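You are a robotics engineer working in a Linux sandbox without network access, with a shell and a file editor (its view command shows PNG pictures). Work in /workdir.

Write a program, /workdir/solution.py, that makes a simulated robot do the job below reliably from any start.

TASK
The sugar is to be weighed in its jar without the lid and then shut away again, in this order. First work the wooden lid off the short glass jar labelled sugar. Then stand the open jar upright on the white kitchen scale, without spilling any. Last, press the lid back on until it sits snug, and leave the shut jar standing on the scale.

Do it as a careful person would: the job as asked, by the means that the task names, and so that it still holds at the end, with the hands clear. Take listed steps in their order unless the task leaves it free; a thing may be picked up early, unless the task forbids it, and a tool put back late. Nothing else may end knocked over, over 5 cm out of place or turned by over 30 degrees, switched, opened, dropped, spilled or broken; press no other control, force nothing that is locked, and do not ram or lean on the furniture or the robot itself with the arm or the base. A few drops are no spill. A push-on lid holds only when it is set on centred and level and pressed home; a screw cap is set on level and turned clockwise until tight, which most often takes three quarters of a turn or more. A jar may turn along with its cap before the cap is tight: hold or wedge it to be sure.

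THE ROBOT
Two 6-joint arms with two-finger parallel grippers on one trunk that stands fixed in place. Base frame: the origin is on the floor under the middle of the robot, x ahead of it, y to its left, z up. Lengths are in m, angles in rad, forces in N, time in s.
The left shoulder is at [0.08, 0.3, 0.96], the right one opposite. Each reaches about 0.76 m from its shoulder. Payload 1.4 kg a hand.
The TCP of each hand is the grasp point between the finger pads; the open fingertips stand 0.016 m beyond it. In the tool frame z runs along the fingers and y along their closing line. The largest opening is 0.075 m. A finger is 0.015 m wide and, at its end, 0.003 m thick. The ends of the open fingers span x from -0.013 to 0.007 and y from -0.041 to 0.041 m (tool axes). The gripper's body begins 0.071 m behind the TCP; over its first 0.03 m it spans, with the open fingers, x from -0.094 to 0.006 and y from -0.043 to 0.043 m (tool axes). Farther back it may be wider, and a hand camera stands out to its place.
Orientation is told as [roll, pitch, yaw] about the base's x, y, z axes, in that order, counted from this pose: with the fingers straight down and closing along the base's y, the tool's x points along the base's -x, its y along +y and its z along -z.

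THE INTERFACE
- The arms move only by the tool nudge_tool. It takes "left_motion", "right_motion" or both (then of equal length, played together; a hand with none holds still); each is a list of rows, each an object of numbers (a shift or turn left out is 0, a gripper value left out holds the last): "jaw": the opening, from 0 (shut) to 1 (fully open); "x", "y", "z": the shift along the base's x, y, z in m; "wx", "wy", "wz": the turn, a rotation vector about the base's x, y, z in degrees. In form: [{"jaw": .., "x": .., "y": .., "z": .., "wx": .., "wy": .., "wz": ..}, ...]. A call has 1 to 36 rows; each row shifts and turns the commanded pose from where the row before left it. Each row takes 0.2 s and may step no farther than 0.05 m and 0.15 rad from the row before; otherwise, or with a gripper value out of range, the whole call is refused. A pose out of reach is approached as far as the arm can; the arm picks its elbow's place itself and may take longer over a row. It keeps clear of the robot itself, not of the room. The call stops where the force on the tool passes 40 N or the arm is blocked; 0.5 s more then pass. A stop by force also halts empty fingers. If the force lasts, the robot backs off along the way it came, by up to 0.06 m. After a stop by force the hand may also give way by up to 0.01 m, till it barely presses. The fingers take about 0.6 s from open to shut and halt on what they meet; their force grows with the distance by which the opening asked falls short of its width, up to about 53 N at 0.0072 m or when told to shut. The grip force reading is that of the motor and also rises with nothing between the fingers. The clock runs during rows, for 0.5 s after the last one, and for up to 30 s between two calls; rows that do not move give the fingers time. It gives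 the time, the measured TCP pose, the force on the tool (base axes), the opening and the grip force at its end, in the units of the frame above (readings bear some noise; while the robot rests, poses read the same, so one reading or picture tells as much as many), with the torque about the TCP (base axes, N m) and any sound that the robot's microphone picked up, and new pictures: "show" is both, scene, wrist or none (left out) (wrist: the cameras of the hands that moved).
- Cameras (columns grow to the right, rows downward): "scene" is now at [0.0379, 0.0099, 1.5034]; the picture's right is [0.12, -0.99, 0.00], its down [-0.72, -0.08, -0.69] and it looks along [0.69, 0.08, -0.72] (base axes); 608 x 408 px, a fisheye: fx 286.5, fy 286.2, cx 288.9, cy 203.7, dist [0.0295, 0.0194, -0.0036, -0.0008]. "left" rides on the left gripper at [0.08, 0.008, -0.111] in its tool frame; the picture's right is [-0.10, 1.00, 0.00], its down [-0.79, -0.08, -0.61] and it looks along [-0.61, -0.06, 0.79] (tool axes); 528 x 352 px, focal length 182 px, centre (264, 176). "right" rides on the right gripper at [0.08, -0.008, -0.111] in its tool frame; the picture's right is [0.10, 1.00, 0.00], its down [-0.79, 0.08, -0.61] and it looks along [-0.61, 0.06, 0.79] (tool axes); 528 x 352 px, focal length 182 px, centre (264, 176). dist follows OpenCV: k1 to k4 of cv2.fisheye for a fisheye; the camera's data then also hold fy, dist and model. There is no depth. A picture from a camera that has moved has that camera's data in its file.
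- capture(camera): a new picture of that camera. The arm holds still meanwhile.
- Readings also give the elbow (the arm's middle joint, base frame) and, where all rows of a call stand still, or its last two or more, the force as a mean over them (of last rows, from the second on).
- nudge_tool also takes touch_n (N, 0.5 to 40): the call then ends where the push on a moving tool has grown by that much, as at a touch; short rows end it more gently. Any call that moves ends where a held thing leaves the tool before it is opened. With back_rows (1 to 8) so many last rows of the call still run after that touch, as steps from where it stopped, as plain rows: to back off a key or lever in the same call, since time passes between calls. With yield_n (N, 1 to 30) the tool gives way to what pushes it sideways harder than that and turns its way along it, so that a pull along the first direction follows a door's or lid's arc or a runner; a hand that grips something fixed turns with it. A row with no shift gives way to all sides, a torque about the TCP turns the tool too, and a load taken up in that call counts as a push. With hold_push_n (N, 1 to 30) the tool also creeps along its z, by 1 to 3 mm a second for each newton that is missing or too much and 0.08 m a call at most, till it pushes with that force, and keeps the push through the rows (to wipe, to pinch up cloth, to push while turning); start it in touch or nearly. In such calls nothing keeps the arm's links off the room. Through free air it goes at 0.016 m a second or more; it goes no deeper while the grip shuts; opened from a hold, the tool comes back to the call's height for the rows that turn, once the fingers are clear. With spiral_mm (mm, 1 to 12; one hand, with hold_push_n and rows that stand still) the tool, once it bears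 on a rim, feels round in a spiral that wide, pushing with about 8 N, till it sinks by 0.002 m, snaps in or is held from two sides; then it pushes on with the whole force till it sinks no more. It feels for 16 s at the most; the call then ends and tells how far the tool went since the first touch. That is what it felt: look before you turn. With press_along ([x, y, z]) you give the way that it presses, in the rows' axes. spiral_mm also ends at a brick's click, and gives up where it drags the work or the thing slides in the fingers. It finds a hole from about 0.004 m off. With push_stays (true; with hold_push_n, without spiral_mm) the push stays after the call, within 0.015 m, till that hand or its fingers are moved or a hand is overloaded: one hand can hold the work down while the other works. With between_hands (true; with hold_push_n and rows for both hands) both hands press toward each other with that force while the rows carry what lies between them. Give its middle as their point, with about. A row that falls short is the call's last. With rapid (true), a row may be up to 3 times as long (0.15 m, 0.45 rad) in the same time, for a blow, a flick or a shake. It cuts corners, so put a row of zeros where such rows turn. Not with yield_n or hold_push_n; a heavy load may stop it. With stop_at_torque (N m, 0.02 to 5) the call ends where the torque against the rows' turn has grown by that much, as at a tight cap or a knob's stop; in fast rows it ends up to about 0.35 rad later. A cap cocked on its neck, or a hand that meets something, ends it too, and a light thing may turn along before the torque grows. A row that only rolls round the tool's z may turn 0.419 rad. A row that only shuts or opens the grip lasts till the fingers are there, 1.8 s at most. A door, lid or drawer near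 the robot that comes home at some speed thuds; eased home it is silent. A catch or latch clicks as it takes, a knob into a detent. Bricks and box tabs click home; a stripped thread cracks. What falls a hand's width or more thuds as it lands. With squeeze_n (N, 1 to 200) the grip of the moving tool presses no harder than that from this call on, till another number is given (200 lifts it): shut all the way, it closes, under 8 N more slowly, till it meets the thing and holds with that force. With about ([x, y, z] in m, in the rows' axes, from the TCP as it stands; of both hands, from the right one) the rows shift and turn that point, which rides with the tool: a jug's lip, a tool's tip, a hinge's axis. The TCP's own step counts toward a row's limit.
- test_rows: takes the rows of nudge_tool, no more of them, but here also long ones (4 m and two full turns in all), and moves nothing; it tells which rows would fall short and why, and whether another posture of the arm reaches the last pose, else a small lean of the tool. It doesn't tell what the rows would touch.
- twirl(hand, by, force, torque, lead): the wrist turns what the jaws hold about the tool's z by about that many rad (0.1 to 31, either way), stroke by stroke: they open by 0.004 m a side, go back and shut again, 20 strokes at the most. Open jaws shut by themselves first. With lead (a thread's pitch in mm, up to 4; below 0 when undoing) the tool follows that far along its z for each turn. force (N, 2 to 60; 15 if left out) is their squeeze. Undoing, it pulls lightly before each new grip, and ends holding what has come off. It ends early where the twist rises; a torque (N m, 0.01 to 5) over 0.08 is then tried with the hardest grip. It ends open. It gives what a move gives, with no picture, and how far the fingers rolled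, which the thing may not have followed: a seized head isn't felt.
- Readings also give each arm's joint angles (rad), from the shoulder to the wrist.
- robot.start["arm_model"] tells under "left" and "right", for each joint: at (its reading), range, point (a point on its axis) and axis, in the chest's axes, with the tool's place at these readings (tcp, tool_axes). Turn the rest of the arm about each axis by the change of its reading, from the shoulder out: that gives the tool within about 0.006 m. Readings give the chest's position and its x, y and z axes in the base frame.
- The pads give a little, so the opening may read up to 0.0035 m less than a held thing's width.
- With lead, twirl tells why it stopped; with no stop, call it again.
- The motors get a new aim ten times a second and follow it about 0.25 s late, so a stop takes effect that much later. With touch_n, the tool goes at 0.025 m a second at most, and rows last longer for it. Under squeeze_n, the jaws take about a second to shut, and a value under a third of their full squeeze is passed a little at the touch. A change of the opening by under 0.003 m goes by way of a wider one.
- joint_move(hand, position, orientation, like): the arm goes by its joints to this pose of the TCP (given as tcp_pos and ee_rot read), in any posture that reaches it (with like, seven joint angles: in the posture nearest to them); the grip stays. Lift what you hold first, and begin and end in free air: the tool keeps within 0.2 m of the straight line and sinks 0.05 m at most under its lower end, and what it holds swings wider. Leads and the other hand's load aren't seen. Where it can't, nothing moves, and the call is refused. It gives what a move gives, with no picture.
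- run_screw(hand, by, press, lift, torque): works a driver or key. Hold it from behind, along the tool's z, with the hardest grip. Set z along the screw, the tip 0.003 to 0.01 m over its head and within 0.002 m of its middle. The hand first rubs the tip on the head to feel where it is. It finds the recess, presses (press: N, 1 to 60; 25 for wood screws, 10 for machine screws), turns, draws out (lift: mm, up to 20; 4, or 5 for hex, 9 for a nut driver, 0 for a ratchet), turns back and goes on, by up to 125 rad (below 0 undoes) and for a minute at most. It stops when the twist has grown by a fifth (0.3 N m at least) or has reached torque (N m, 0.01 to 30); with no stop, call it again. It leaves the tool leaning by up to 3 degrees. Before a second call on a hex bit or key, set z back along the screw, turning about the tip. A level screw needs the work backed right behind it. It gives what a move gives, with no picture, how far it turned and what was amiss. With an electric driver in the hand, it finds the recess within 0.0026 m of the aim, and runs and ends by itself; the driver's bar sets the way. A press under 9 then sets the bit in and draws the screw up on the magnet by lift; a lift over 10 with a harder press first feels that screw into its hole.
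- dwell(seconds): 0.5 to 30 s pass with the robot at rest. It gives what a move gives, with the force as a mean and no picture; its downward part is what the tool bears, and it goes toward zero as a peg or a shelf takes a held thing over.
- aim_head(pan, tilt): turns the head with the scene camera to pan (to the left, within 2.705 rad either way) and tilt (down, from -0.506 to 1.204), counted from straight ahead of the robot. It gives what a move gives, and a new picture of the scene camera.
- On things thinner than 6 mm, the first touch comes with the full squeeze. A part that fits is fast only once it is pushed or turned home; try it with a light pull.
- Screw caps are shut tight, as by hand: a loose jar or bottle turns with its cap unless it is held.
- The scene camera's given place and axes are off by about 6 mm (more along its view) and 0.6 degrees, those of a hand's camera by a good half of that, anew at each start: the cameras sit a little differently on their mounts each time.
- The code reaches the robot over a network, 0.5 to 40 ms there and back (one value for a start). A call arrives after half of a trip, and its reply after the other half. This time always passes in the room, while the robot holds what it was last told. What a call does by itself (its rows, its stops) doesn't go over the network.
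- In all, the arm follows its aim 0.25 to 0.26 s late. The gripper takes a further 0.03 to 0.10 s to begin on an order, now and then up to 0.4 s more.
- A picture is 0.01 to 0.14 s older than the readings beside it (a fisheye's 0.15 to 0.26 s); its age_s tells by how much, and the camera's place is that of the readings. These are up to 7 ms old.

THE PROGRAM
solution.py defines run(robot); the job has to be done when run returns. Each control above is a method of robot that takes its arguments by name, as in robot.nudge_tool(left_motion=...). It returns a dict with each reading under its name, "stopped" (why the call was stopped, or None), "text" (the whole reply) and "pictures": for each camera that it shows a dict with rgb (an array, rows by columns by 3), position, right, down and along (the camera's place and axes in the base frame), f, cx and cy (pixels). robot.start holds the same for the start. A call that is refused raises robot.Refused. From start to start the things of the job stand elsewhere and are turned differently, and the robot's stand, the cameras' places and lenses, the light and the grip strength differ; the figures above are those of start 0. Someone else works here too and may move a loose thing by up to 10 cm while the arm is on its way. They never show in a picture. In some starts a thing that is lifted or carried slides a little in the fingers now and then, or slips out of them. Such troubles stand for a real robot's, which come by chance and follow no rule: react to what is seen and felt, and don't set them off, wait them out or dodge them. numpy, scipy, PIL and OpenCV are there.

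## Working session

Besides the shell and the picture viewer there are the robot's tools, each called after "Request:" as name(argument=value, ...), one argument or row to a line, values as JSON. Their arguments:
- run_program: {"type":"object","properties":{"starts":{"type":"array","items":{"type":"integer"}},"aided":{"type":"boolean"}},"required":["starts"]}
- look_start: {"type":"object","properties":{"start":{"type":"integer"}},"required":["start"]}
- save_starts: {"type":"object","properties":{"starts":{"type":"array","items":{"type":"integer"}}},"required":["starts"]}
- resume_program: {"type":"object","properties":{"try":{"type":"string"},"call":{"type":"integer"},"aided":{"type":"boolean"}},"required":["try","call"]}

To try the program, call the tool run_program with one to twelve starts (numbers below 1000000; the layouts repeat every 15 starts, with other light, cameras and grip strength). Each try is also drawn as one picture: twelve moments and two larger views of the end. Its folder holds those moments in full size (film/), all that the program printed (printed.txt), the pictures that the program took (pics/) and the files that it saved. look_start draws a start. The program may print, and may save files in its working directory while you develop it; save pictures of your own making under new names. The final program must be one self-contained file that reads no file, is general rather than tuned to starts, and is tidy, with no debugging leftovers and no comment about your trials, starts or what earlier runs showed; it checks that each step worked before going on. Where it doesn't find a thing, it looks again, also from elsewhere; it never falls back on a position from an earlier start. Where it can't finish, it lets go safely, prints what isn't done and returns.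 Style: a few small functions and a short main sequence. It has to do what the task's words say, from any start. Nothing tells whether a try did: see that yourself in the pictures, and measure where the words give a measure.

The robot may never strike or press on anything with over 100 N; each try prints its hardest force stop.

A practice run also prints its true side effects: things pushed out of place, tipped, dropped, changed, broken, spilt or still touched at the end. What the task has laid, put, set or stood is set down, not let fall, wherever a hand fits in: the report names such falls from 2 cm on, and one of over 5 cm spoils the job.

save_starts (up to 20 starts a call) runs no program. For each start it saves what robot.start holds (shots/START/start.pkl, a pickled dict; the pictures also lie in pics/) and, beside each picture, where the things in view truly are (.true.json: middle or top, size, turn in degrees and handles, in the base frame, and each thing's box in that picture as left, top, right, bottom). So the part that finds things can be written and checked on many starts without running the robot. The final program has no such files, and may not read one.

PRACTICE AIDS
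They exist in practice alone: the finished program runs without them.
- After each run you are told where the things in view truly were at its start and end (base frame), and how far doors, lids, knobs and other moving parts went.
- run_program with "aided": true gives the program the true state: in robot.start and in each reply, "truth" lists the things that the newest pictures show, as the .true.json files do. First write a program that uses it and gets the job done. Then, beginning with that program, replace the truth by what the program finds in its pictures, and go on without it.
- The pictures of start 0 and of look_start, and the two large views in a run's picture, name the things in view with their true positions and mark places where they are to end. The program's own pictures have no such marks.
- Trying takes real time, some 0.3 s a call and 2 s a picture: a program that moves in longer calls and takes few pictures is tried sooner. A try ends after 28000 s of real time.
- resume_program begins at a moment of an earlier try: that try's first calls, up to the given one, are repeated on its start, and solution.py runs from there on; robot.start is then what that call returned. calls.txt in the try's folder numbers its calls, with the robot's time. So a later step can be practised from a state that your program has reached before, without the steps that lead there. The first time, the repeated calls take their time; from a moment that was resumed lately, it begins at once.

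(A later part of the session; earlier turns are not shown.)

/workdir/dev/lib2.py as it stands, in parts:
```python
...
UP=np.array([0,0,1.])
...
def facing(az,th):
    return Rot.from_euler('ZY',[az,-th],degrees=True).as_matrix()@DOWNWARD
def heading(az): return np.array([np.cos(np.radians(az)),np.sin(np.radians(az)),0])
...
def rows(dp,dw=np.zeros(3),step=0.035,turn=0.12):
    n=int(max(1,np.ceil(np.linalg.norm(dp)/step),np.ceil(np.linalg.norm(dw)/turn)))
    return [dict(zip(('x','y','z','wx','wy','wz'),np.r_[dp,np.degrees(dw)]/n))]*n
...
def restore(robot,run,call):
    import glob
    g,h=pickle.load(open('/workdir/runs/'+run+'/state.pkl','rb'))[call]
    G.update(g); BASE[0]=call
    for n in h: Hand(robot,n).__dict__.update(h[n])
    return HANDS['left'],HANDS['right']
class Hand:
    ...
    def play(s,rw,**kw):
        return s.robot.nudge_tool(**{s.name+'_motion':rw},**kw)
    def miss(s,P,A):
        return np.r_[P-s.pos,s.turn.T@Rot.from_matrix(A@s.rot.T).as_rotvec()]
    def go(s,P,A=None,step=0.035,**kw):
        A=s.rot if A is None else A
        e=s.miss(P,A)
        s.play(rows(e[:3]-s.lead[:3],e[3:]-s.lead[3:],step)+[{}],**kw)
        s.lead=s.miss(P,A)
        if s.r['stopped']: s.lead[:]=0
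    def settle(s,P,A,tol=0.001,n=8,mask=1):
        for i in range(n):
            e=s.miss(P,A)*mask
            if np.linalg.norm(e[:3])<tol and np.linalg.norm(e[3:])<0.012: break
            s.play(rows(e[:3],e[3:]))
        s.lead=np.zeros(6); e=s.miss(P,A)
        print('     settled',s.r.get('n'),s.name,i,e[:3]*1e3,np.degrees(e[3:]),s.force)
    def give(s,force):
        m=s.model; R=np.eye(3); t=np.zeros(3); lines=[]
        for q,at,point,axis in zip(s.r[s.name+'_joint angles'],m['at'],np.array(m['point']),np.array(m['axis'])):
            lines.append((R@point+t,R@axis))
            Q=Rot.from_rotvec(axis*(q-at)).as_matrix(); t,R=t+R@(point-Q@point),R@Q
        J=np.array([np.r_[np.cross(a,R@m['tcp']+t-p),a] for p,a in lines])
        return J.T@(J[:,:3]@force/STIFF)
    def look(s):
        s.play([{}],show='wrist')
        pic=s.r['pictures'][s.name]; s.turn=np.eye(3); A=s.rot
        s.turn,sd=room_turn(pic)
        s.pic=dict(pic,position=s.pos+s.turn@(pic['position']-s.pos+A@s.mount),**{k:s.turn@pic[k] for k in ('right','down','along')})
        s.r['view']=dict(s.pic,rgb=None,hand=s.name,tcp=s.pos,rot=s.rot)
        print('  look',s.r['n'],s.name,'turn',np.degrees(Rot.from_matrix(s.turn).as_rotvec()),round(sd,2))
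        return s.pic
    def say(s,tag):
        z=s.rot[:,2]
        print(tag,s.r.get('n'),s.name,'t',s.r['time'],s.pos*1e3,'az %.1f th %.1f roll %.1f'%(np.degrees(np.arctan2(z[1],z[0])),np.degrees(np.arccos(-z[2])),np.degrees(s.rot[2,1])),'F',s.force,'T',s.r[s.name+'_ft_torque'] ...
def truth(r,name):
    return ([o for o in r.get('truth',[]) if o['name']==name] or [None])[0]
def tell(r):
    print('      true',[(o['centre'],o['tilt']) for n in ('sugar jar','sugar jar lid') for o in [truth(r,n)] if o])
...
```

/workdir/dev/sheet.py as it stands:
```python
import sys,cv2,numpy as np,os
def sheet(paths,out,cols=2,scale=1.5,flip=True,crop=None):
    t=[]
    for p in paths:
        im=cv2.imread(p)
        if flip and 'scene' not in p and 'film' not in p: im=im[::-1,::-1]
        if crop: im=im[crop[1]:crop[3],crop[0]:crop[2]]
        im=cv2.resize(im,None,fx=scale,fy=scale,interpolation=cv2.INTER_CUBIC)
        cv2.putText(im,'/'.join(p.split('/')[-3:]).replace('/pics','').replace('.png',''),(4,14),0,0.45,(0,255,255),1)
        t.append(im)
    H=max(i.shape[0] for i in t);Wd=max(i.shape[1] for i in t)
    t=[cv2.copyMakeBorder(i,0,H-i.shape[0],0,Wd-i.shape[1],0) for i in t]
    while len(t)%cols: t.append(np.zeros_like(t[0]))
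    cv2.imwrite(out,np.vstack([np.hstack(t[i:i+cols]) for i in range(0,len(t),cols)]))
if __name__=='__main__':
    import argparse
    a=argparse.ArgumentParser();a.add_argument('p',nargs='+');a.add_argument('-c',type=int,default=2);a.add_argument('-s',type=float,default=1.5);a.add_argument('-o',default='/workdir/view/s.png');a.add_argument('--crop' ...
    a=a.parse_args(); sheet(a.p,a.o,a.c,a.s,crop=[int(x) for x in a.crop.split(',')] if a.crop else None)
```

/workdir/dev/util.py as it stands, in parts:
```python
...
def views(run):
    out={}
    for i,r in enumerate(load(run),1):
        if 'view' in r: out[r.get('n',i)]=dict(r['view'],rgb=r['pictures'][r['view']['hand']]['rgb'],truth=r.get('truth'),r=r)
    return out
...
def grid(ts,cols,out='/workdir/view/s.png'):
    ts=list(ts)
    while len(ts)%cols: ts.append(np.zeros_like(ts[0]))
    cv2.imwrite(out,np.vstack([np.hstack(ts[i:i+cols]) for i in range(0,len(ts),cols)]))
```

Request:
resume_program(
  try="009_start4",
  call=82,
  aided=true,
)

```text
start 4: the program ran to its end; ended at 129 s after 45 calls; force stops 0; side effects: jar sugar/cap is still touched; picture: runs/011_start4/film.png
truly, at the start (base frame, m): sugar jar middle [0.673, 0.11, 0.934], turned -143.0 degrees; kitchen scale pan top [0.63, -0.062, 0.898], turned 0.0 degrees; kitchen scale tare button middle [0.685, -0.166, 0.899], slid to -0.0 (shut 0.0, open 0.002); kitchen scale middle [0.63, -0.08, 0.889], turned 0.0 degrees; sugar jar lid middle [0.673, 0.11, 0.987], turned -143.0 degrees; cutlery drawer middle [0.748, 0.385, 0.743], slid to 0.0 (shut 0.0, open 0.4)
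truly, at the end (base frame, m): sugar jar middle [0.626, -0.062, 0.952], turned -152.0 degrees; kitchen scale pan top [0.63, -0.062, 0.898], turned 0.0 degrees; sugar jar lid middle [0.629, -0.056, 1.031], turned 159.0 degrees; kitchen scale middle [0.63, -0.08, 0.889], turned 0.0 degrees; slice of bread middle [0.884, -0.25, 0.893]; side plate middle [0.885, -0.25, 0.89], turned -90.0 degrees
truly, parts that move: kitchen scale tare button slides from 0 (shut) to 2 (open) mm: -0 at the start, -0 to -0 on the way, -0 at the end; cutlery drawer slides from 0 (shut) to 400 (open) mm: 0 at the start, 0 to 0 on the way, 0 at the end; toaster browning dial turns from 0 (shut) to 250 (open) degrees: 100 at the start, 100 to 100 on the way, 100 at the end
2 [ 0.   0.3 -2. ] [ 0.1 -0.1  0.2] [ 8.8  5.8 -0.2]
  look 91 right turn [-3.4  7.2  1.2] 0.33
      true [([0.583, 0.088, 0.934], 0), ([0.581, 0.086, 1.027], 0)]
opened 94 left t 93.1 [582.   90.  885.6] az -40.2 th 90.2 roll 0.2 F [ 1.8 -1.2  0.9] T [-0.03, -0.09, 0.09] gap 0.0749 0.1
     settled 97 left 2 [ 0.2  0.9 -0.2] [-0.2 -0.2  0.1] [-3.1  2.1 -1.6]
  look 98 left turn [ 1.1 -1.9 -0.3] 0.33
      true [([0.581, 0.087, 0.934], 0), ([0.628, -0.236, 1.041], 3)]
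     settled 98 left 0 [ 0.2  1.1 -0.4] [-0.2 -0.2  0.2] [ 0.5 -0.3 -1.9]
gripped 99 left t 98.7 [582.9  85.9 941.3] az -40.1 th 83.7 roll 0.1 F [ 1.6 -0.6 -0.1] T [-0.08, -0.12, -0.04] gap 0.0714 56.8
loaded 101 left t 101.0 [586.4  85.3 947.8] az -40.2 th 84.7 roll 0.4 F [-0.7 -0.1 -0.7] T [0.08, 0.09, 0.06] gap 0.0714 57.0
up 102 left t 102.4 [582.5  86.5 966.2] az -40.1 th 83.7 roll -0.0 F [-1.   0.3 -5.3] T [0.0, -0.08, 0.0] gap 0.0714 57.1
     settled 103 left 1 [-0.5  1.2  0.8] [-0.2 -0.1  0.1] [ 4.5 -1.8 -7.7]
  look 104 left turn [ 1.4 -1.9 -0.4] 0.25
      true [([0.58, 0.086, 0.964], 0), ([0.629, -0.236, 1.042], 3)]
  look 106 left turn [ 1.5 -1.8 -0.3] 0.23
      true [([0.629, -0.058, 0.972], 3), ([0.629, -0.236, 1.042], 3)]
     settled 109 left 3 [-0.1 -0.3 -0.3] [ 0.1  0.3 -0.4] [ 1.4 -0.3  0.8]
down 110 left t 110.7 [628.4 -62.5 962.4] az -28.5 th 84.4 roll -0.1 F [-0.6  1.  -1.3] T [0.09, 0.02, 0.03] gap 0.0713 57.0
unloaded 111 left t 112.2 [628.1 -62.2 960.5] az -28.4 th 84.3 roll -0.0 F [-0.3  0.3  2.8] T [0.17, 0.25, 0.05] gap 0.0713 57.4
  look 112 left turn [ 1.3 -1.9 -0.1] 0.28
      true [([0.626, -0.062, 0.952], 1), ([0.629, -0.236, 1.042], 3)]
opened 113 left t 114.2 [627.8 -62.2 960.1] az -28.2 th 84.4 roll -0.1 F [-1.  -0.7  2.3] T [0.05, -0.07, 0.08] gap 0.075 0.1
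  look 114 left turn [ 1.2 -1.7  0.1] 0.33
      true [([0.626, -0.062, 0.952], 0), ([0.629, -0.236, 1.042], 3)]
  look 116 left turn [ 1.4 -1.7 -0.3] 0.25
      true [([0.626, -0.062, 0.952], 0), ([0.629, -0.236, 1.042], 3)]
  look 118 left turn [ 0.8 -2.1 -0.4] 0.3
off [-21.5  20.    0. ]
  look 120 right turn [-1.6  7.5  1.2] 0.29
      true [([0.626, -0.062, 0.952], 0), ([0.576, -0.093, 1.044], 1)]
     settled 125 right 4 [-0.7 -0.2 -0.3] [-0.  -0.   0.1] [-1.2 -0.2  0.5]
  look 126 right turn [-1.9  7.6  0.7] 0.32
      true [([0.626, -0.062, 0.952], 0), ([0.629, -0.056, 1.031], 0)]
  look 127 left turn [ 0.9 -2.2 -0.4] 0.29
      true [([0.626, -0.062, 0.952], 0), ([0.629, -0.056, 1.031], 0)]
```

```bash
cd /workdir; head -12 runs/011_start4/printed.txt; ls runs/011_start4/pics/*.png | tr '\n' ' '; python3 dev/sheet.py $(ls runs/011_start4/pics/*_left.png | tail -7 | sed -n '1p;3p;5p;6p;7p') $(ls runs/011_start4/pics/*_right.png | tail -3) $(ls runs/011_start4/pics/*_scene.png | tail -1) -c 3 -s 1.15
```

```text
  pull 83 left t 81.5 [583.7  87.8 897.6] az -40.6 th 92.8 roll 1.6 F [ 1.2 -0.2 -0.7] T [-0.12, -0.07, 0.0] gap 0.0717 57.2
       83 right t 81.5 [ 564.8   97.1 1019. ] az 70.0 th 77.9 roll 0.1 F [1.2 0.9 0.4] T [-0.11, 0.09, 0.03] gap 0.0692 56.7
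  pull 84 left t 82.3 [583.6  87.6 897.5] az -40.6 th 92.8 roll 1.5 F [ 1.4 -0.1 -0.3] T [-0.07, 0.0, 0.0] gap 0.0717 56.8
       84 right t 82.3 [ 565.1   96.8 1019.2] az 69.9 th 77.9 roll 0.0 F [-5.2 -3.3 -1.6] T [-0.03, -0.04, -0.06] gap 0.0692 57.0
  pull 85 left t 83.0 [583.6  87.8 897.2] az -40.6 th 92.8 roll 1.5 F [-0.5  0.3  1.5] T [0.03, 0.04, -0.03] gap 0.0717 56.5
       85 right t 83.0 [ 565.2   96.2 1019.8] az 69.9 th 77.9 roll -0.0 F [-0.9 -0.7 -2.2] T [-0.15, -0.05, -0.04] gap 0.0692 56.8
  pull 86 left t 83.8 [584.   87.8 896.9] az -40.6 th 92.7 roll 1.5 F [-0.6 -0.8  3.3] T [0.02, 0.1, -0.06] gap 0.0717 57.3
       86 right t 83.8 [ 564.8   97.  1020.3] az 70.0 th 78.0 roll -0.1 F [-6.2 -4.  -3.5] T [-0.09, -0.11, 0.0] gap 0.0692 57.2
   !! 87 None ['heard: pop']
  pull 87 left t 84.6 [584.3  89.2 896.3] az -40.2 th 92.6 roll 1.4 F [-1.1  1.   4.9] T [-0.12, -0.16, 0.1] gap 0.0716 55.7
       87 right t 84.6 [ 569.4  100.5 1042.6] az 69.8 th 81.8 roll -3.0 F [-0.1 -1.  -3.8] T [-0.05, 0.06, 0.1] gap 0.0692 57.6
     settled 90 right 2 [ 0.   0.3 -2. ] [ 0.1 -0.1  0.2] [ 8.8  5.8 -0.2]
runs/011_start4/pics/108_right.png runs/011_start4/pics/117_left.png runs/011_start4/pics/119_scene.png runs/011_start4/pics/123_left.png runs/011_start4/pics/126_left.png runs/011_start4/pics/133_left.png runs/011_start4/pics/135_left.png runs/011_start4/pics/137_left.png runs/011_start4/pics/140_left.png runs/011_start4/pics/142_right.png runs/011_start4/pics/149_right.png runs/011_start4/pics/150_left.png 
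```

View /workdir/view/s.png

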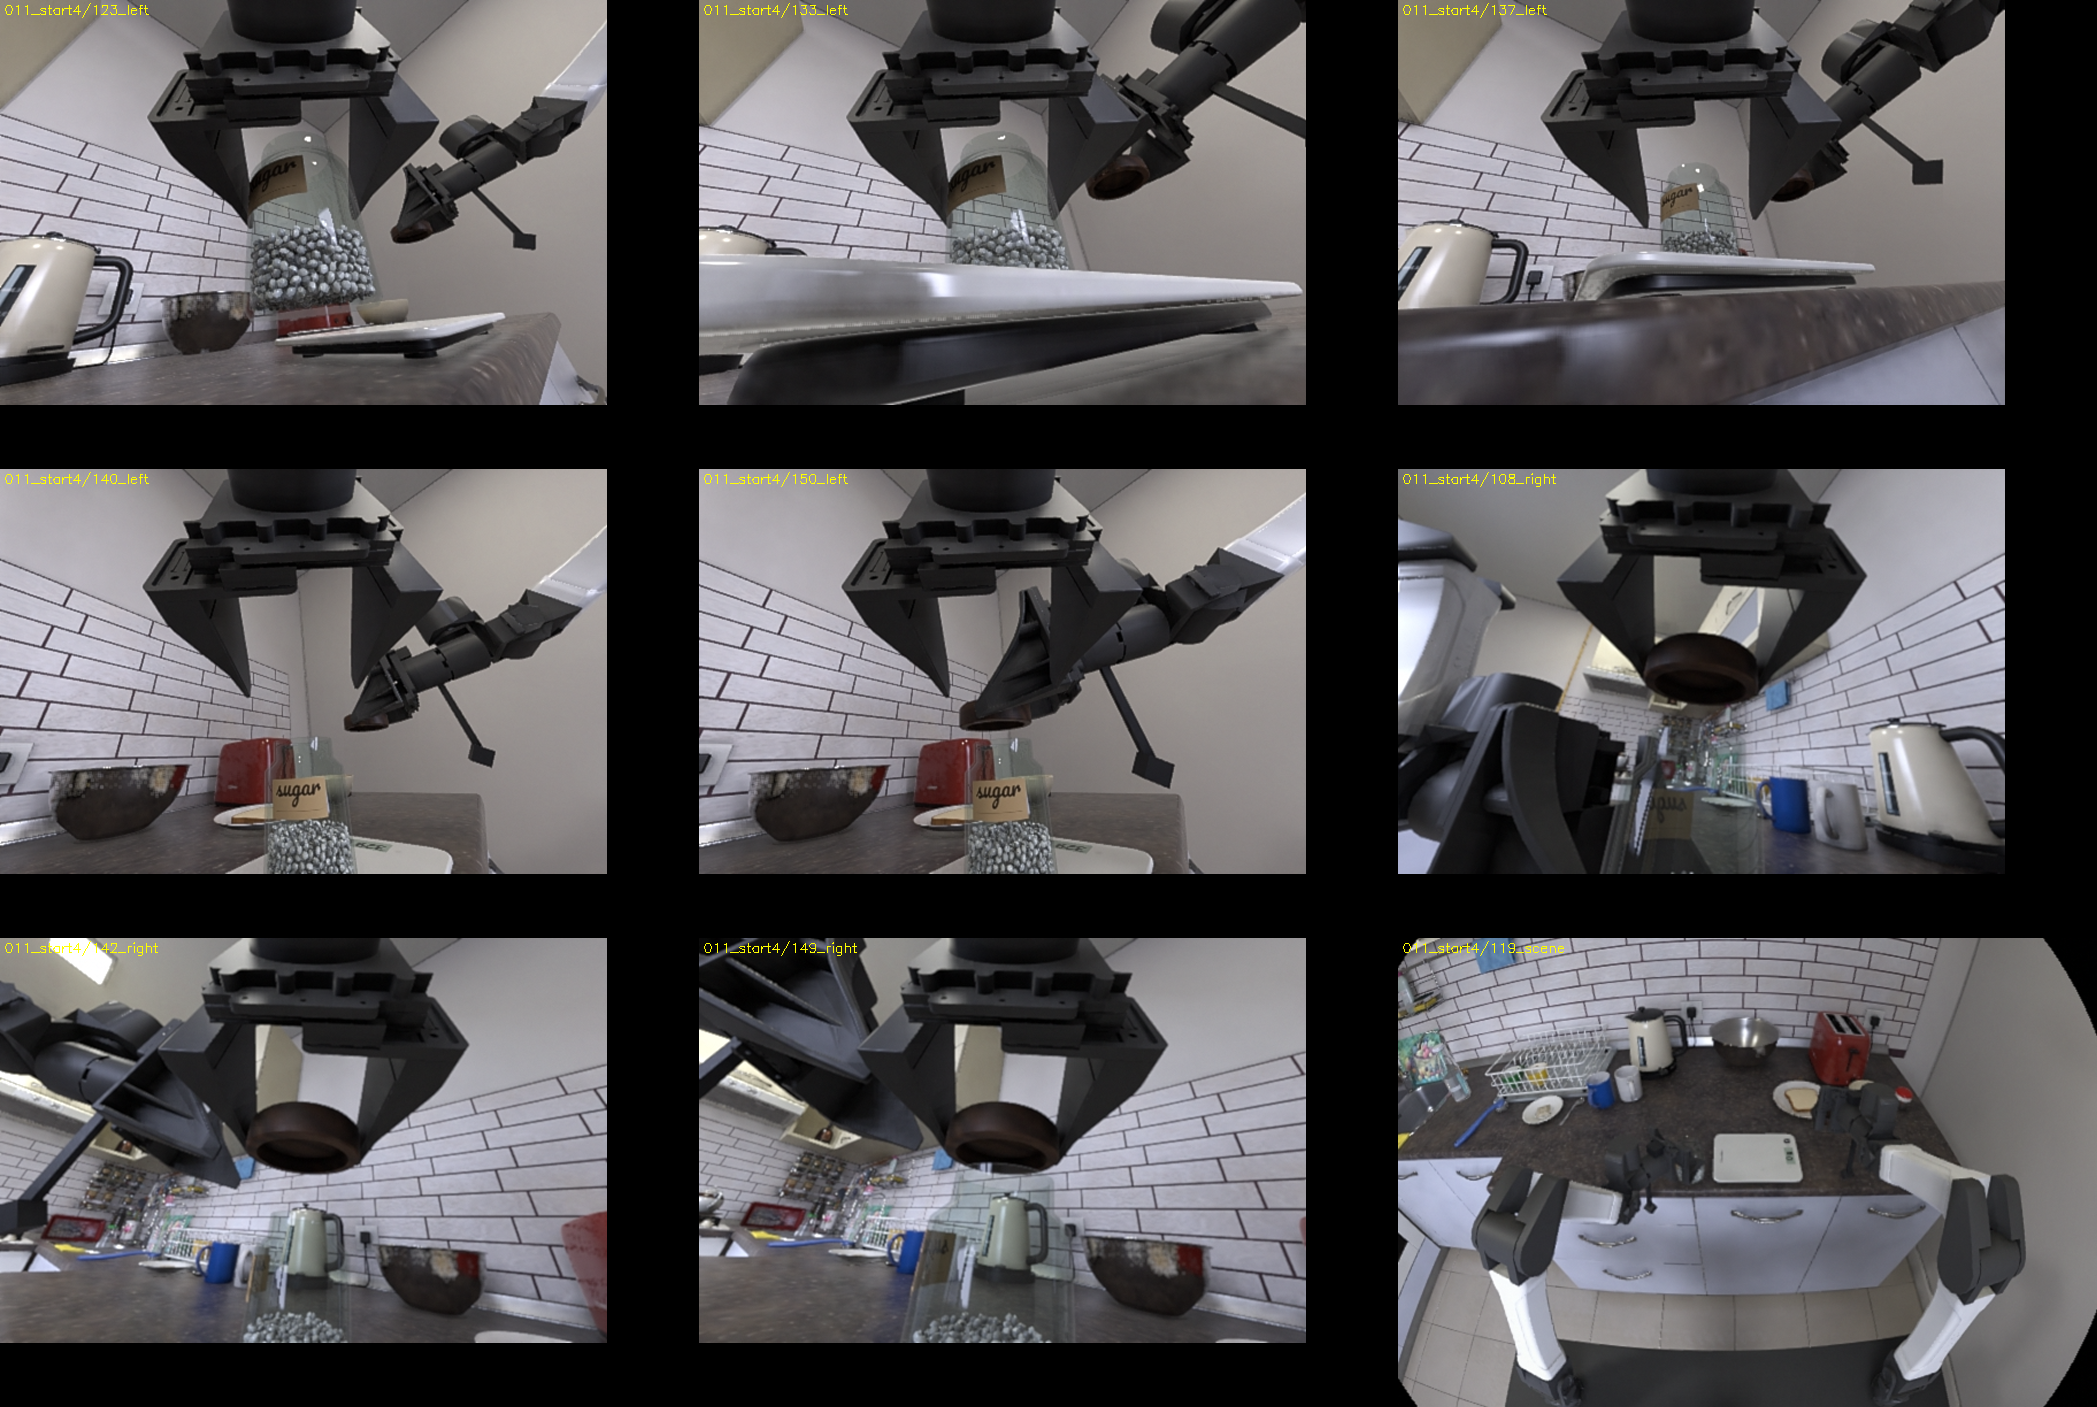

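```bash
cd /workdir/dev; cat > t5.py <<'E'
from util import *
V=views('011_start4'); print({k:v['hand'] for k,v in V.items()})
ts=[]
for k in (120,126,127):
    v=V[k]; rgb=v['rgb'].astype('f4')
    L=np.log(cv2.GaussianBlur(rgb,(0,0),0.8)+6); g=L[...,1]-(L[...,0]+L[...,2])/2
    g-=np.median(g)
    im=np.clip(128+g*1200,0,255).astype('u1')
    for a in (v['rgb'][...,::-1],np.dstack([im]*3)):
        ts.append(cv2.resize(a[::-1,::-1][130:,150:380],None,fx=2.6,fy=2.6,interpolation=cv2.INTER_CUBIC))
grid(ts[0::2]+ts[1::2],3)
E
python3 t5.py
```

```text
{91: 'right', 98: 'left', 104: 'left', 106: 'left', 112: 'left', 114: 'left', 116: 'left', 118: 'left', 120: 'right', 126: 'right', 127: 'left'}
```

View /workdir/view/s.png

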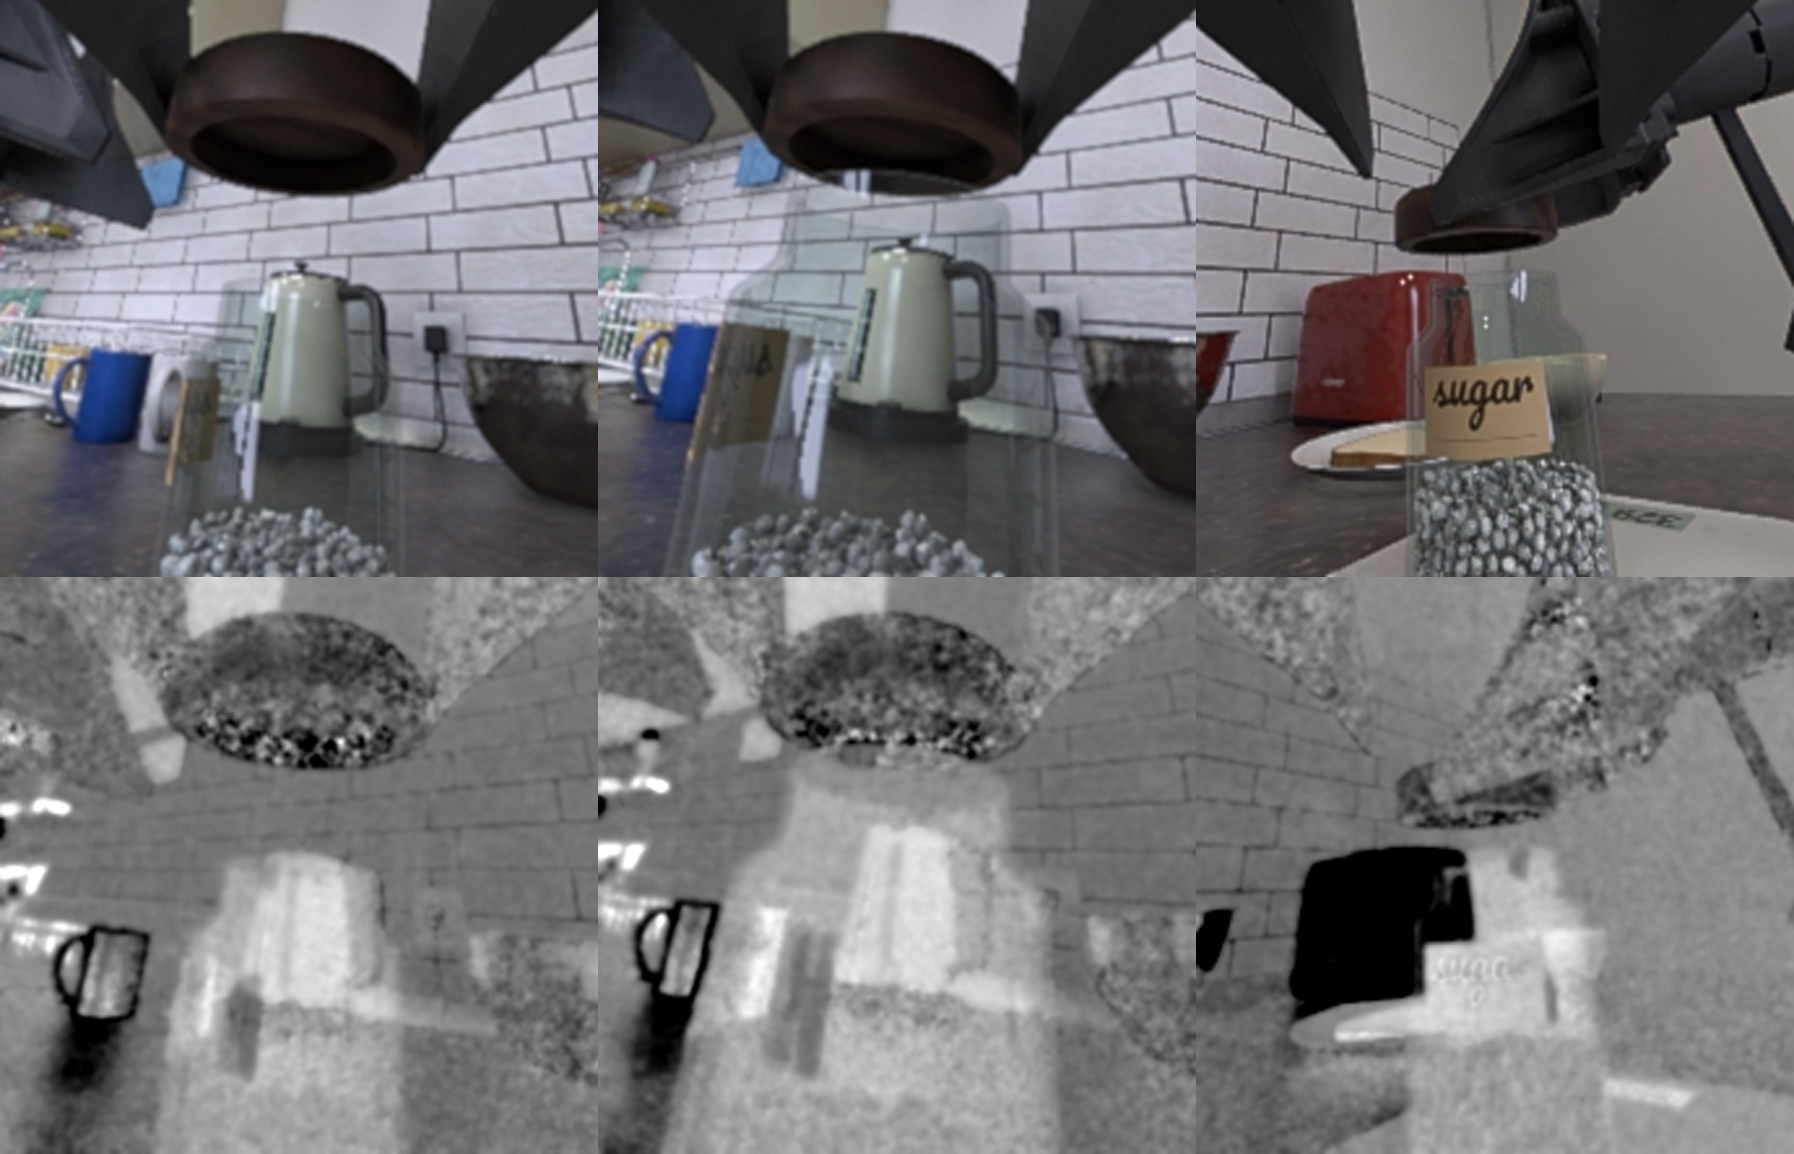

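```bash
cd /workdir/dev; cat > e9.py <<'E'
def push(H,f):
    a=H.give(f); H.play(rows(a[:3],a[3:],0.01))
def rel(H):
    H.look(); tell(H.r); return np.subtract(truth(H.r,'sugar jar lid')['centre'],truth(H.r,'sugar jar')['centre'])-0.053*UP
OFF=np.array([0,0,0.])
def main(robot):
    L,R=restore(robot,'011_start4',127)
    A=facing(35,78)
    L.go(L.pos-0.04*heading(-50))
    for h in (0.02,0.015):
        P=R.pos-rel(R)+OFF+h*UP
        R.go(P,A,step=0.005); R.settle(P,A,0.0007)
    d=rel(R); P=R.pos-d+OFF
    for h in (0.010,0.006,0.003,0.0):
        R.go(P+h*UP,A,step=0.003); R.settle(P+h*UP,A,0.001,2); R.say('down'); rel(R)
    for i in range(10):
        push(R,-UP); R.say('push')
        if R.r.get('heard') or R.r['stopped']: break
    rel(R); L.look()
E
cat lib2.py st.py e9.py > ../solution.py
```

```text
(no output)
```

Request:
resume_program(
  try="011_start4",
  call=127,
  aided=true,
)

```text
start 4: the program ran to its end; ended at 167 s after 43 calls; force stops 0; side effects: jar sugar/cap is still touched; picture: runs/012_start4/film.png
truly, at the start (base frame, m): sugar jar middle [0.673, 0.11, 0.934], turned -143.0 degrees; kitchen scale pan top [0.63, -0.062, 0.898], turned 0.0 degrees; kitchen scale tare button middle [0.685, -0.166, 0.899], slid to -0.0 (shut 0.0, open 0.002); kitchen scale middle [0.63, -0.08, 0.889], turned 0.0 degrees; sugar jar lid middle [0.673, 0.11, 0.987], turned -143.0 degrees; cutlery drawer middle [0.748, 0.385, 0.743], slid to 0.0 (shut 0.0, open 0.4)
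truly, at the end (base frame, m): sugar jar middle [0.639, -0.06, 0.952], turned -152.0 degrees; kitchen scale pan top [0.63, -0.062, 0.898], turned 0.0 degrees; sugar jar lid middle [0.639, -0.06, 1.005], turned 160.0 degrees; kitchen scale middle [0.63, -0.08, 0.889], turned 0.0 degrees; slice of bread middle [0.884, -0.25, 0.893]; side plate middle [0.885, -0.25, 0.89], turned -90.0 degrees
truly, parts that move: kitchen scale tare button slides from 0 (shut) to 2 (open) mm: -0 at the start, -0 to -0 on the way, -0 at the end; cutlery drawer slides from 0 (shut) to 400 (open) mm: 0 at the start, 0 to 0 on the way, 0 at the end; kettle switch turns from 0 (shut) to 14 (open) degrees: 0 at the start, 0 to 0 on the way, 0 at the end
 turn [-1.6  7.4  0.8] 0.31
      true [([0.626, -0.064, 0.952], 0), ([0.626, -0.064, 1.012], 0)]
     settled 151 right 1 [0.3 0.8 0.2] [ 0.1  0.  -0. ] [-2.9 -0.7  0.4]
down 151 right t 149.8 [ 608.1  -58.6 1045.4] az 35.0 th 78.0 roll -0.1 F [-2.9 -0.7  0.4] T [0.01, 0.06, -0.03] gap 0.0698 56.4
  look 152 right turn [-1.6  7.5  0.8] 0.3
      true [([0.626, -0.064, 0.952], 0), ([0.626, -0.065, 1.01], 0)]
     settled 153 right 0 [-0.3  0.3 -0.7] [ 0.  -0.1 -0.1] [-3.2 -0.8 -0.2]
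down 153 right t 151.7 [ 608.7  -58.1 1043.3] az 35.1 th 77.9 roll 0.1 F [-3.2 -0.8 -0.2] T [-0.01, 0.08, -0.02] gap 0.0698 57.4
  look 154 right turn [-1.6  7.5  0.9] 0.3
      true [([0.626, -0.064, 0.952], 0), ([0.626, -0.064, 1.008], 0)]
     settled 157 right 1 [-0.6  0.4 -1.6] [-0.1  0.6  0. ] [-3.7 -1.3  0.2]
down 157 right t 155.1 [ 609.   -58.2 1041.2] az 34.9 th 78.6 roll -0.2 F [-3.7 -1.3  0.2] T [0.04, -0.06, -0.01] gap 0.0698 56.7
  look 158 right turn [-1.7  7.4  0.9] 0.3
      true [([0.627, -0.064, 0.952], 0), ([0.627, -0.065, 1.007], 1)]
push 159 right t 156.9 [ 609.   -58.2 1040.7] az 34.9 th 78.6 roll -0.3 F [0.4 0.2 2.7] T [0.01, 0.07, -0.01] gap 0.0698 56.1
push 160 right t 157.8 [ 608.5  -57.2 1040.1] az 35.0 th 78.5 roll -0.2 F [0.9 1.7 2.8] T [0.0, 0.19, 0.02] gap 0.0698 57.2
push 161 right t 158.8 [ 609.1  -58.7 1039.2] az 34.9 th 78.5 roll -0.0 F [1.5 0.2 4.3] T [0.01, 0.17, 0.0] gap 0.0698 56.9
push 162 right t 159.7 [ 609.5  -57.2 1037.8] az 35.1 th 78.0 roll 0.2 F [-6.5 -2.   4.2] T [0.01, 0.03, 0.02] gap 0.0698 56.3
push 163 right t 160.7 [ 610.2  -57.1 1036.9] az 35.1 th 77.8 roll 0.4 F [-7.  -3.5  6. ] T [-0.01, 0.12, 0.02] gap 0.0698 56.5
push 164 right t 161.6 [ 611.5  -55.3 1036.2] az 35.2 th 77.7 roll 0.3 F [-3.1 -1.4  7.3] T [0.03, 0.22, 0.11] gap 0.0698 56.4
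push 165 right t 162.5 [ 614.4  -54.4 1035.1] az 35.3 th 77.6 roll 0.6 F [-3.9 -2.7  8.5] T [-0.02, 0.19, 0.06] gap 0.0698 56.5
push 166 right t 163.4 [ 615.9  -53.5 1034.2] az 35.4 th 77.6 roll 0.7 F [-5.7 -2.9  9.4] T [-0.04, 0.19, 0.09] gap 0.0698 56.6
push 167 right t 164.4 [ 618.6  -52.5 1033.5] az 35.6 th 77.7 roll 0.7 F [-5.2 -2.1 11.5] T [-0.04, 0.2, 0.1] gap 0.0698 56.7
   !! 168 None ['heard: snap']
push 168 right t 165.3 [ 620.1  -51.5 1031. ] az 35.6 th 77.4 roll 0.9 F [-5.3 -2.5 11.9] T [-0.04, 0.37, 0.08] gap 0.0698 56.5
  look 169 right turn [-1.8  6.3  0.8] 0.3
      true [([0.639, -0.06, 0.952], 0), ([0.639, -0.06, 1.005], 0)]
  look 170 left turn [ 0.9 -2.3 -0.5] 0.22
```

```bash
cd /workdir; head -22 runs/012_start4/printed.txt; python3 dev/sheet.py $(ls runs/012_start4/pics/*_right.png | sed -n '3p;4p;7p;8p') $(ls runs/012_start4/pics/*_left.png | tail -1) -c 3 -s 2.8 --crop 150,130,380,352
```

```text
  look 129 right turn [-2.   7.4  1.1] 0.3
      true [([0.626, -0.064, 0.952], 0), ([0.628, -0.055, 1.034], 1)]
     settled 133 right 3 [-0.5 -0.3  0.3] [-0.   0.1 -0.1] [ 4.8  1.9 -2.2]
  look 134 right turn [-1.8  7.4  1.2] 0.34
      true [([0.626, -0.064, 0.952], 0), ([0.626, -0.063, 1.024], 0)]
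     settled 143 right 7 [ 0.2 -0.  -0.9] [-0.2  0.   0.1] [-6.1 -2.  -1. ]
  look 144 right turn [-1.7  7.5  0.8] 0.34
      true [([0.626, -0.064, 0.952], 0), ([0.626, -0.064, 1.023], 0)]
     settled 147 right 1 [-0.2 -0.3  1.7] [ 0.1 -0.2 -0. ] [6.5 2.5 1.1]
down 147 right t 146.3 [ 608.6  -57.5 1047.9] az 35.0 th 77.8 roll 0.0 F [6.5 2.5 1.1] T [0.02, 0.05, -0.02] gap 0.0698 56.8
  look 148 right turn [-1.6  7.4  0.8] 0.31
      true [([0.626, -0.064, 0.952], 0), ([0.626, -0.064, 1.012], 0)]
     settled 151 right 1 [0.3 0.8 0.2] [ 0.1  0.  -0. ] [-2.9 -0.7  0.4]
down 151 right t 149.8 [ 608.1  -58.6 1045.4] az 35.0 th 78.0 roll -0.1 F [-2.9 -0.7  0.4] T [0.01, 0.06, -0.03] gap 0.0698 56.4
  look 152 right turn [-1.6  7.5  0.8] 0.3
      true [([0.626, -0.064, 0.952], 0), ([0.626, -0.065, 1.01], 0)]
     settled 153 right 0 [-0.3  0.3 -0.7] [ 0.  -0.1 -0.1] [-3.2 -0.8 -0.2]
down 153 right t 151.7 [ 608.7  -58.1 1043.3] az 35.1 th 77.9 roll 0.1 F [-3.2 -0.8 -0.2] T [-0.01, 0.08, -0.02] gap 0.0698 57.4
  look 154 right turn [-1.6  7.5  0.9] 0.3
      true [([0.626, -0.064, 0.952], 0), ([0.626, -0.064, 1.008], 0)]
     settled 157 right 1 [-0.6  0.4 -1.6] [-0.1  0.6  0. ] [-3.7 -1.3  0.2]
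down 157 right t 155.1 [ 609.   -58.2 1041.2] az 34.9 th 78.6 roll -0.2 F [-3.7 -1.3  0.2] T [0.04, -0.06, -0.01] gap 0.0698 56.7
```

View /workdir/view/s.png

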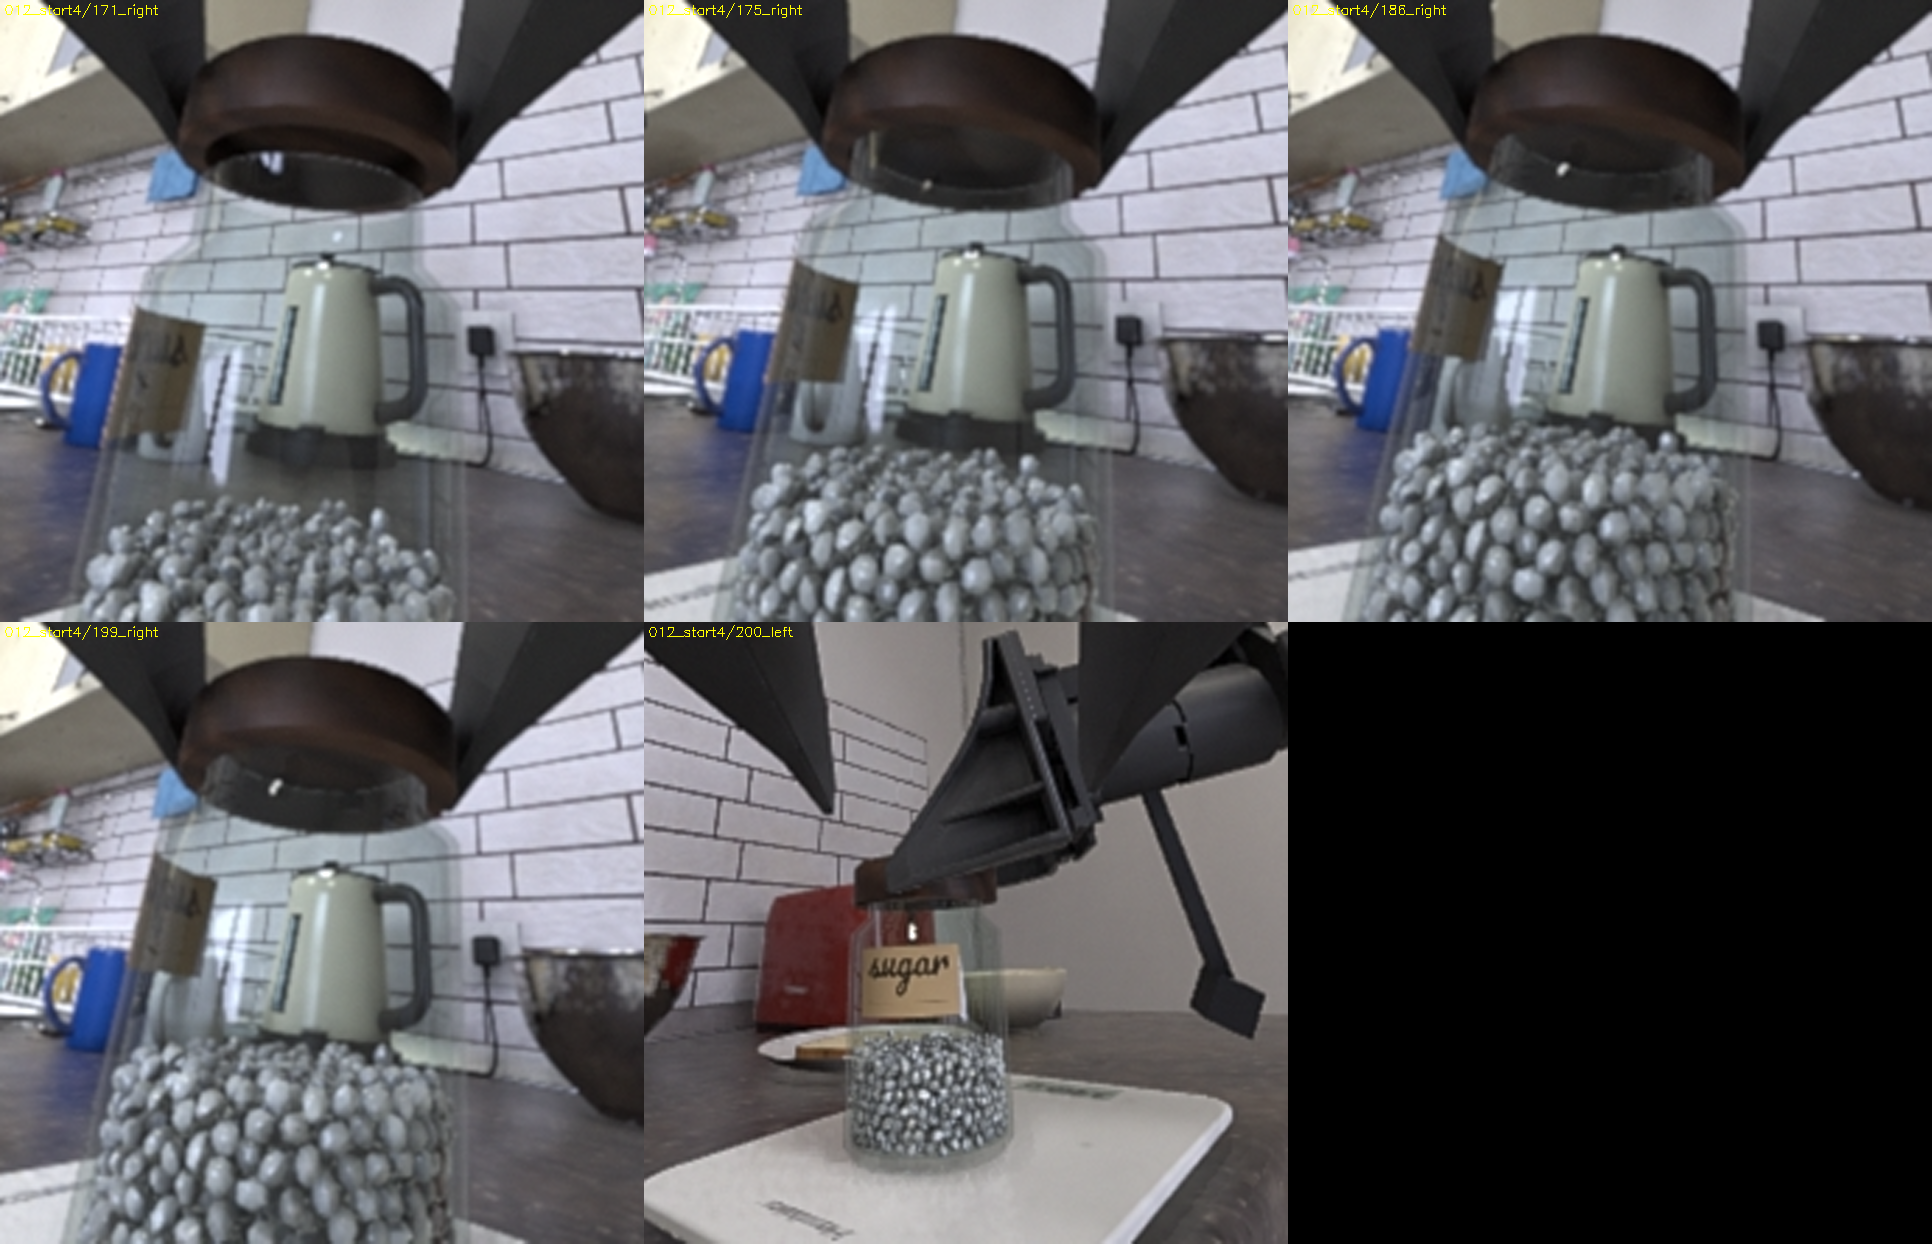

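```bash
cd /workdir/dev; cat > e10.py <<'E'
def push(H,f):
    a=H.give(f); H.play(rows(a[:3],a[3:],0.01))
def rel(H):
    H.look(); tell(H.r); return np.subtract(truth(H.r,'sugar jar lid')['centre'],truth(H.r,'sugar jar')['centre'])-0.053*UP
def main(robot):
    L,R=restore(robot,'011_start4',127)
    A=facing(35,78)
    L.go(L.pos-0.04*heading(-50))
    for OFF in ((0.002,0,0),(0,-0.002,0),(-0.003,0,0),(0,0.003,0),(0.004,0.002,0)):
        print('OFF',OFF)
        P=R.pos-rel(R)+OFF
        R.go(P+0.02*UP,A,step=0.005); R.go(P+0.014*UP,A,step=0.005); R.settle(P+0.014*UP,A,0.0007,5); print('above',rel(R)*1e3)
        for i in range(5):
            e=R.miss(P,A); e[2]=-0.004; R.play(rows(e[:3],e[3:])); R.say('  down')
        print('on',rel(R)*1e3)
        R.play(rows(0.045*UP,step=0.01)); R.lead[:]=0
E
cat lib2.py st.py e10.py > ../solution.py
```

```text
(no output)
```

Request:
resume_program(
  try="011_start4",
  call=127,
  aided=true,
)

```text
start 4: the program ran to its end; ended at 200 s after 81 calls; force stops 0; side effects: jar sugar/cap is still touched; picture: runs/013_start4/film.png
truly, at the start (base frame, m): sugar jar middle [0.673, 0.11, 0.934], turned -143.0 degrees; kitchen scale pan top [0.63, -0.062, 0.898], turned 0.0 degrees; kitchen scale tare button middle [0.685, -0.166, 0.899], slid to -0.0 (shut 0.0, open 0.002); kitchen scale middle [0.63, -0.08, 0.889], turned 0.0 degrees; sugar jar lid middle [0.673, 0.11, 0.987], turned -143.0 degrees; cutlery drawer middle [0.748, 0.385, 0.743], slid to 0.0 (shut 0.0, open 0.4)
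truly, at the end (base frame, m): sugar jar middle [0.626, -0.065, 0.952], turned -153.0 degrees; kitchen scale pan top [0.63, -0.062, 0.898], turned 0.0 degrees; sugar jar lid middle [0.63, -0.062, 1.026], turned 160.0 degrees; kitchen scale middle [0.63, -0.08, 0.889], turned 0.0 degrees; slice of bread middle [0.884, -0.25, 0.893]; side plate middle [0.885, -0.25, 0.89], turned -90.0 degrees
truly, parts that move: kitchen scale tare button slides from 0 (shut) to 2 (open) mm: -0 at the start, -0 to -0 on the way, -0 at the end; cutlery drawer slides from 0 (shut) to 400 (open) mm: 0 at the start, 0 to 0 on the way, 0 at the end
 56.9
  down 174 right t 169.6 [ 608.5  -58.7 1047.9] az 35.1 th 77.9 roll -0.0 F [0.7 1.1 1.7] T [-0.05, 0.06, 0.0] gap 0.0698 56.9
  look 175 right turn [-1.7  7.5  0.9] 0.29
      true [([0.627, -0.065, 0.952], 0), ([0.626, -0.066, 1.013], 0)]
on [-1. -1.  8.]
OFF (0, 0.003, 0)
  look 177 right turn [-1.5  7.7  0.7] 0.29
      true [([0.627, -0.065, 0.952], 0), ([0.627, -0.066, 1.038], 2)]
     settled 184 right 4 [ 1.1 -0.5  2.1] [ 0.2 -0.5  0. ] [-4.5 -3.   0.6]
  look 185 right turn [-1.8  7.4  0.8] 0.31
      true [([0.627, -0.065, 0.952], 0), ([0.627, -0.062, 1.018], 0)]
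above [ 0.  3. 13.]
  down 186 right t 180.6 [ 610.5  -52.9 1051.9] az 35.2 th 78.0 roll -0.1 F [-1.  -1.2  0.4] T [0.0, 0.05, 0.02] gap 0.0698 56.9
  down 187 right t 181.4 [ 610.7  -52.6 1052.2] az 35.1 th 78.4 roll -0.3 F [3.2 0.7 1.8] T [0.0, 0.06, 0.0] gap 0.0698 56.4
  down 188 right t 182.1 [ 610.6  -53.2 1051.4] az 35.0 th 78.8 roll -0.3 F [ 0.4 -0.2  1.2] T [-0.06, 0.02, 0.06] gap 0.0698 56.7
  down 189 right t 182.8 [ 610.8  -53.4 1051.3] az 35.0 th 79.0 roll -0.1 F [ 0.8 -0.6  2.2] T [-0.1, 0.09, -0.03] gap 0.0698 56.6
  down 190 right t 183.6 [ 610.7  -53.3 1051.2] az 35.0 th 78.9 roll -0.1 F [-0.7  0.2  1.5] T [0.0, 0.09, 0.02] gap 0.0698 56.2
  look 191 right turn [-1.9  7.2  0.9] 0.3
      true [([0.627, -0.065, 0.952], 0), ([0.629, -0.061, 1.017], 1)]
on [ 2.  4. 12.]
OFF (0.004, 0.002, 0)
  look 193 right turn [-1.7  7.6  0.8] 0.32
      true [([0.626, -0.065, 0.952], 0), ([0.626, -0.063, 1.027], 3)]
     settled 200 right 4 [0.2 0.  1.4] [ 0.  -0.2 -0.1] [-5.  -2.1 -0.2]
  look 201 right turn [-1.7  7.4  1. ] 0.32
      true [([0.626, -0.065, 0.952], 0), ([0.631, -0.061, 1.019], 0)]
above [ 5.  4. 14.]
  down 202 right t 194.2 [ 614.8  -54.8 1053.9] az 35.0 th 78.0 roll -0.0 F [-1.9 -0.6  0.8] T [-0.03, 0.05, -0.01] gap 0.0698 56.5
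  down 203 right t 194.9 [ 614.7  -55.  1051.4] az 34.9 th 78.1 roll -0.1 F [2.9 1.6 2.1] T [-0.04, 0.14, 0.0] gap 0.0698 56.2
  down 204 right t 195.7 [ 614.6  -54.6 1051.5] az 34.8 th 78.8 roll -0.2 F [2.7 1.3 2.3] T [-0.05, 0.18, 0.03] gap 0.0698 56.1
  down 205 right t 196.4 [ 614.8  -55.1 1051.3] az 34.8 th 78.8 roll -0.2 F [0.9 0.2 3. ] T [-0.1, 0.18, -0.02] gap 0.0698 57.3
  down 206 right t 197.1 [ 614.8  -55.4 1051.3] az 35.0 th 78.9 roll -0.1 F [-2.  -0.1  1.4] T [0.0, 0.02, -0.03] gap 0.0698 56.6
  look 207 right turn [-1.8  7.4  1. ] 0.32
      true [([0.626, -0.065, 0.952], 0), ([0.633, -0.061, 1.017], 1)]
on [ 7.  4. 12.]
```

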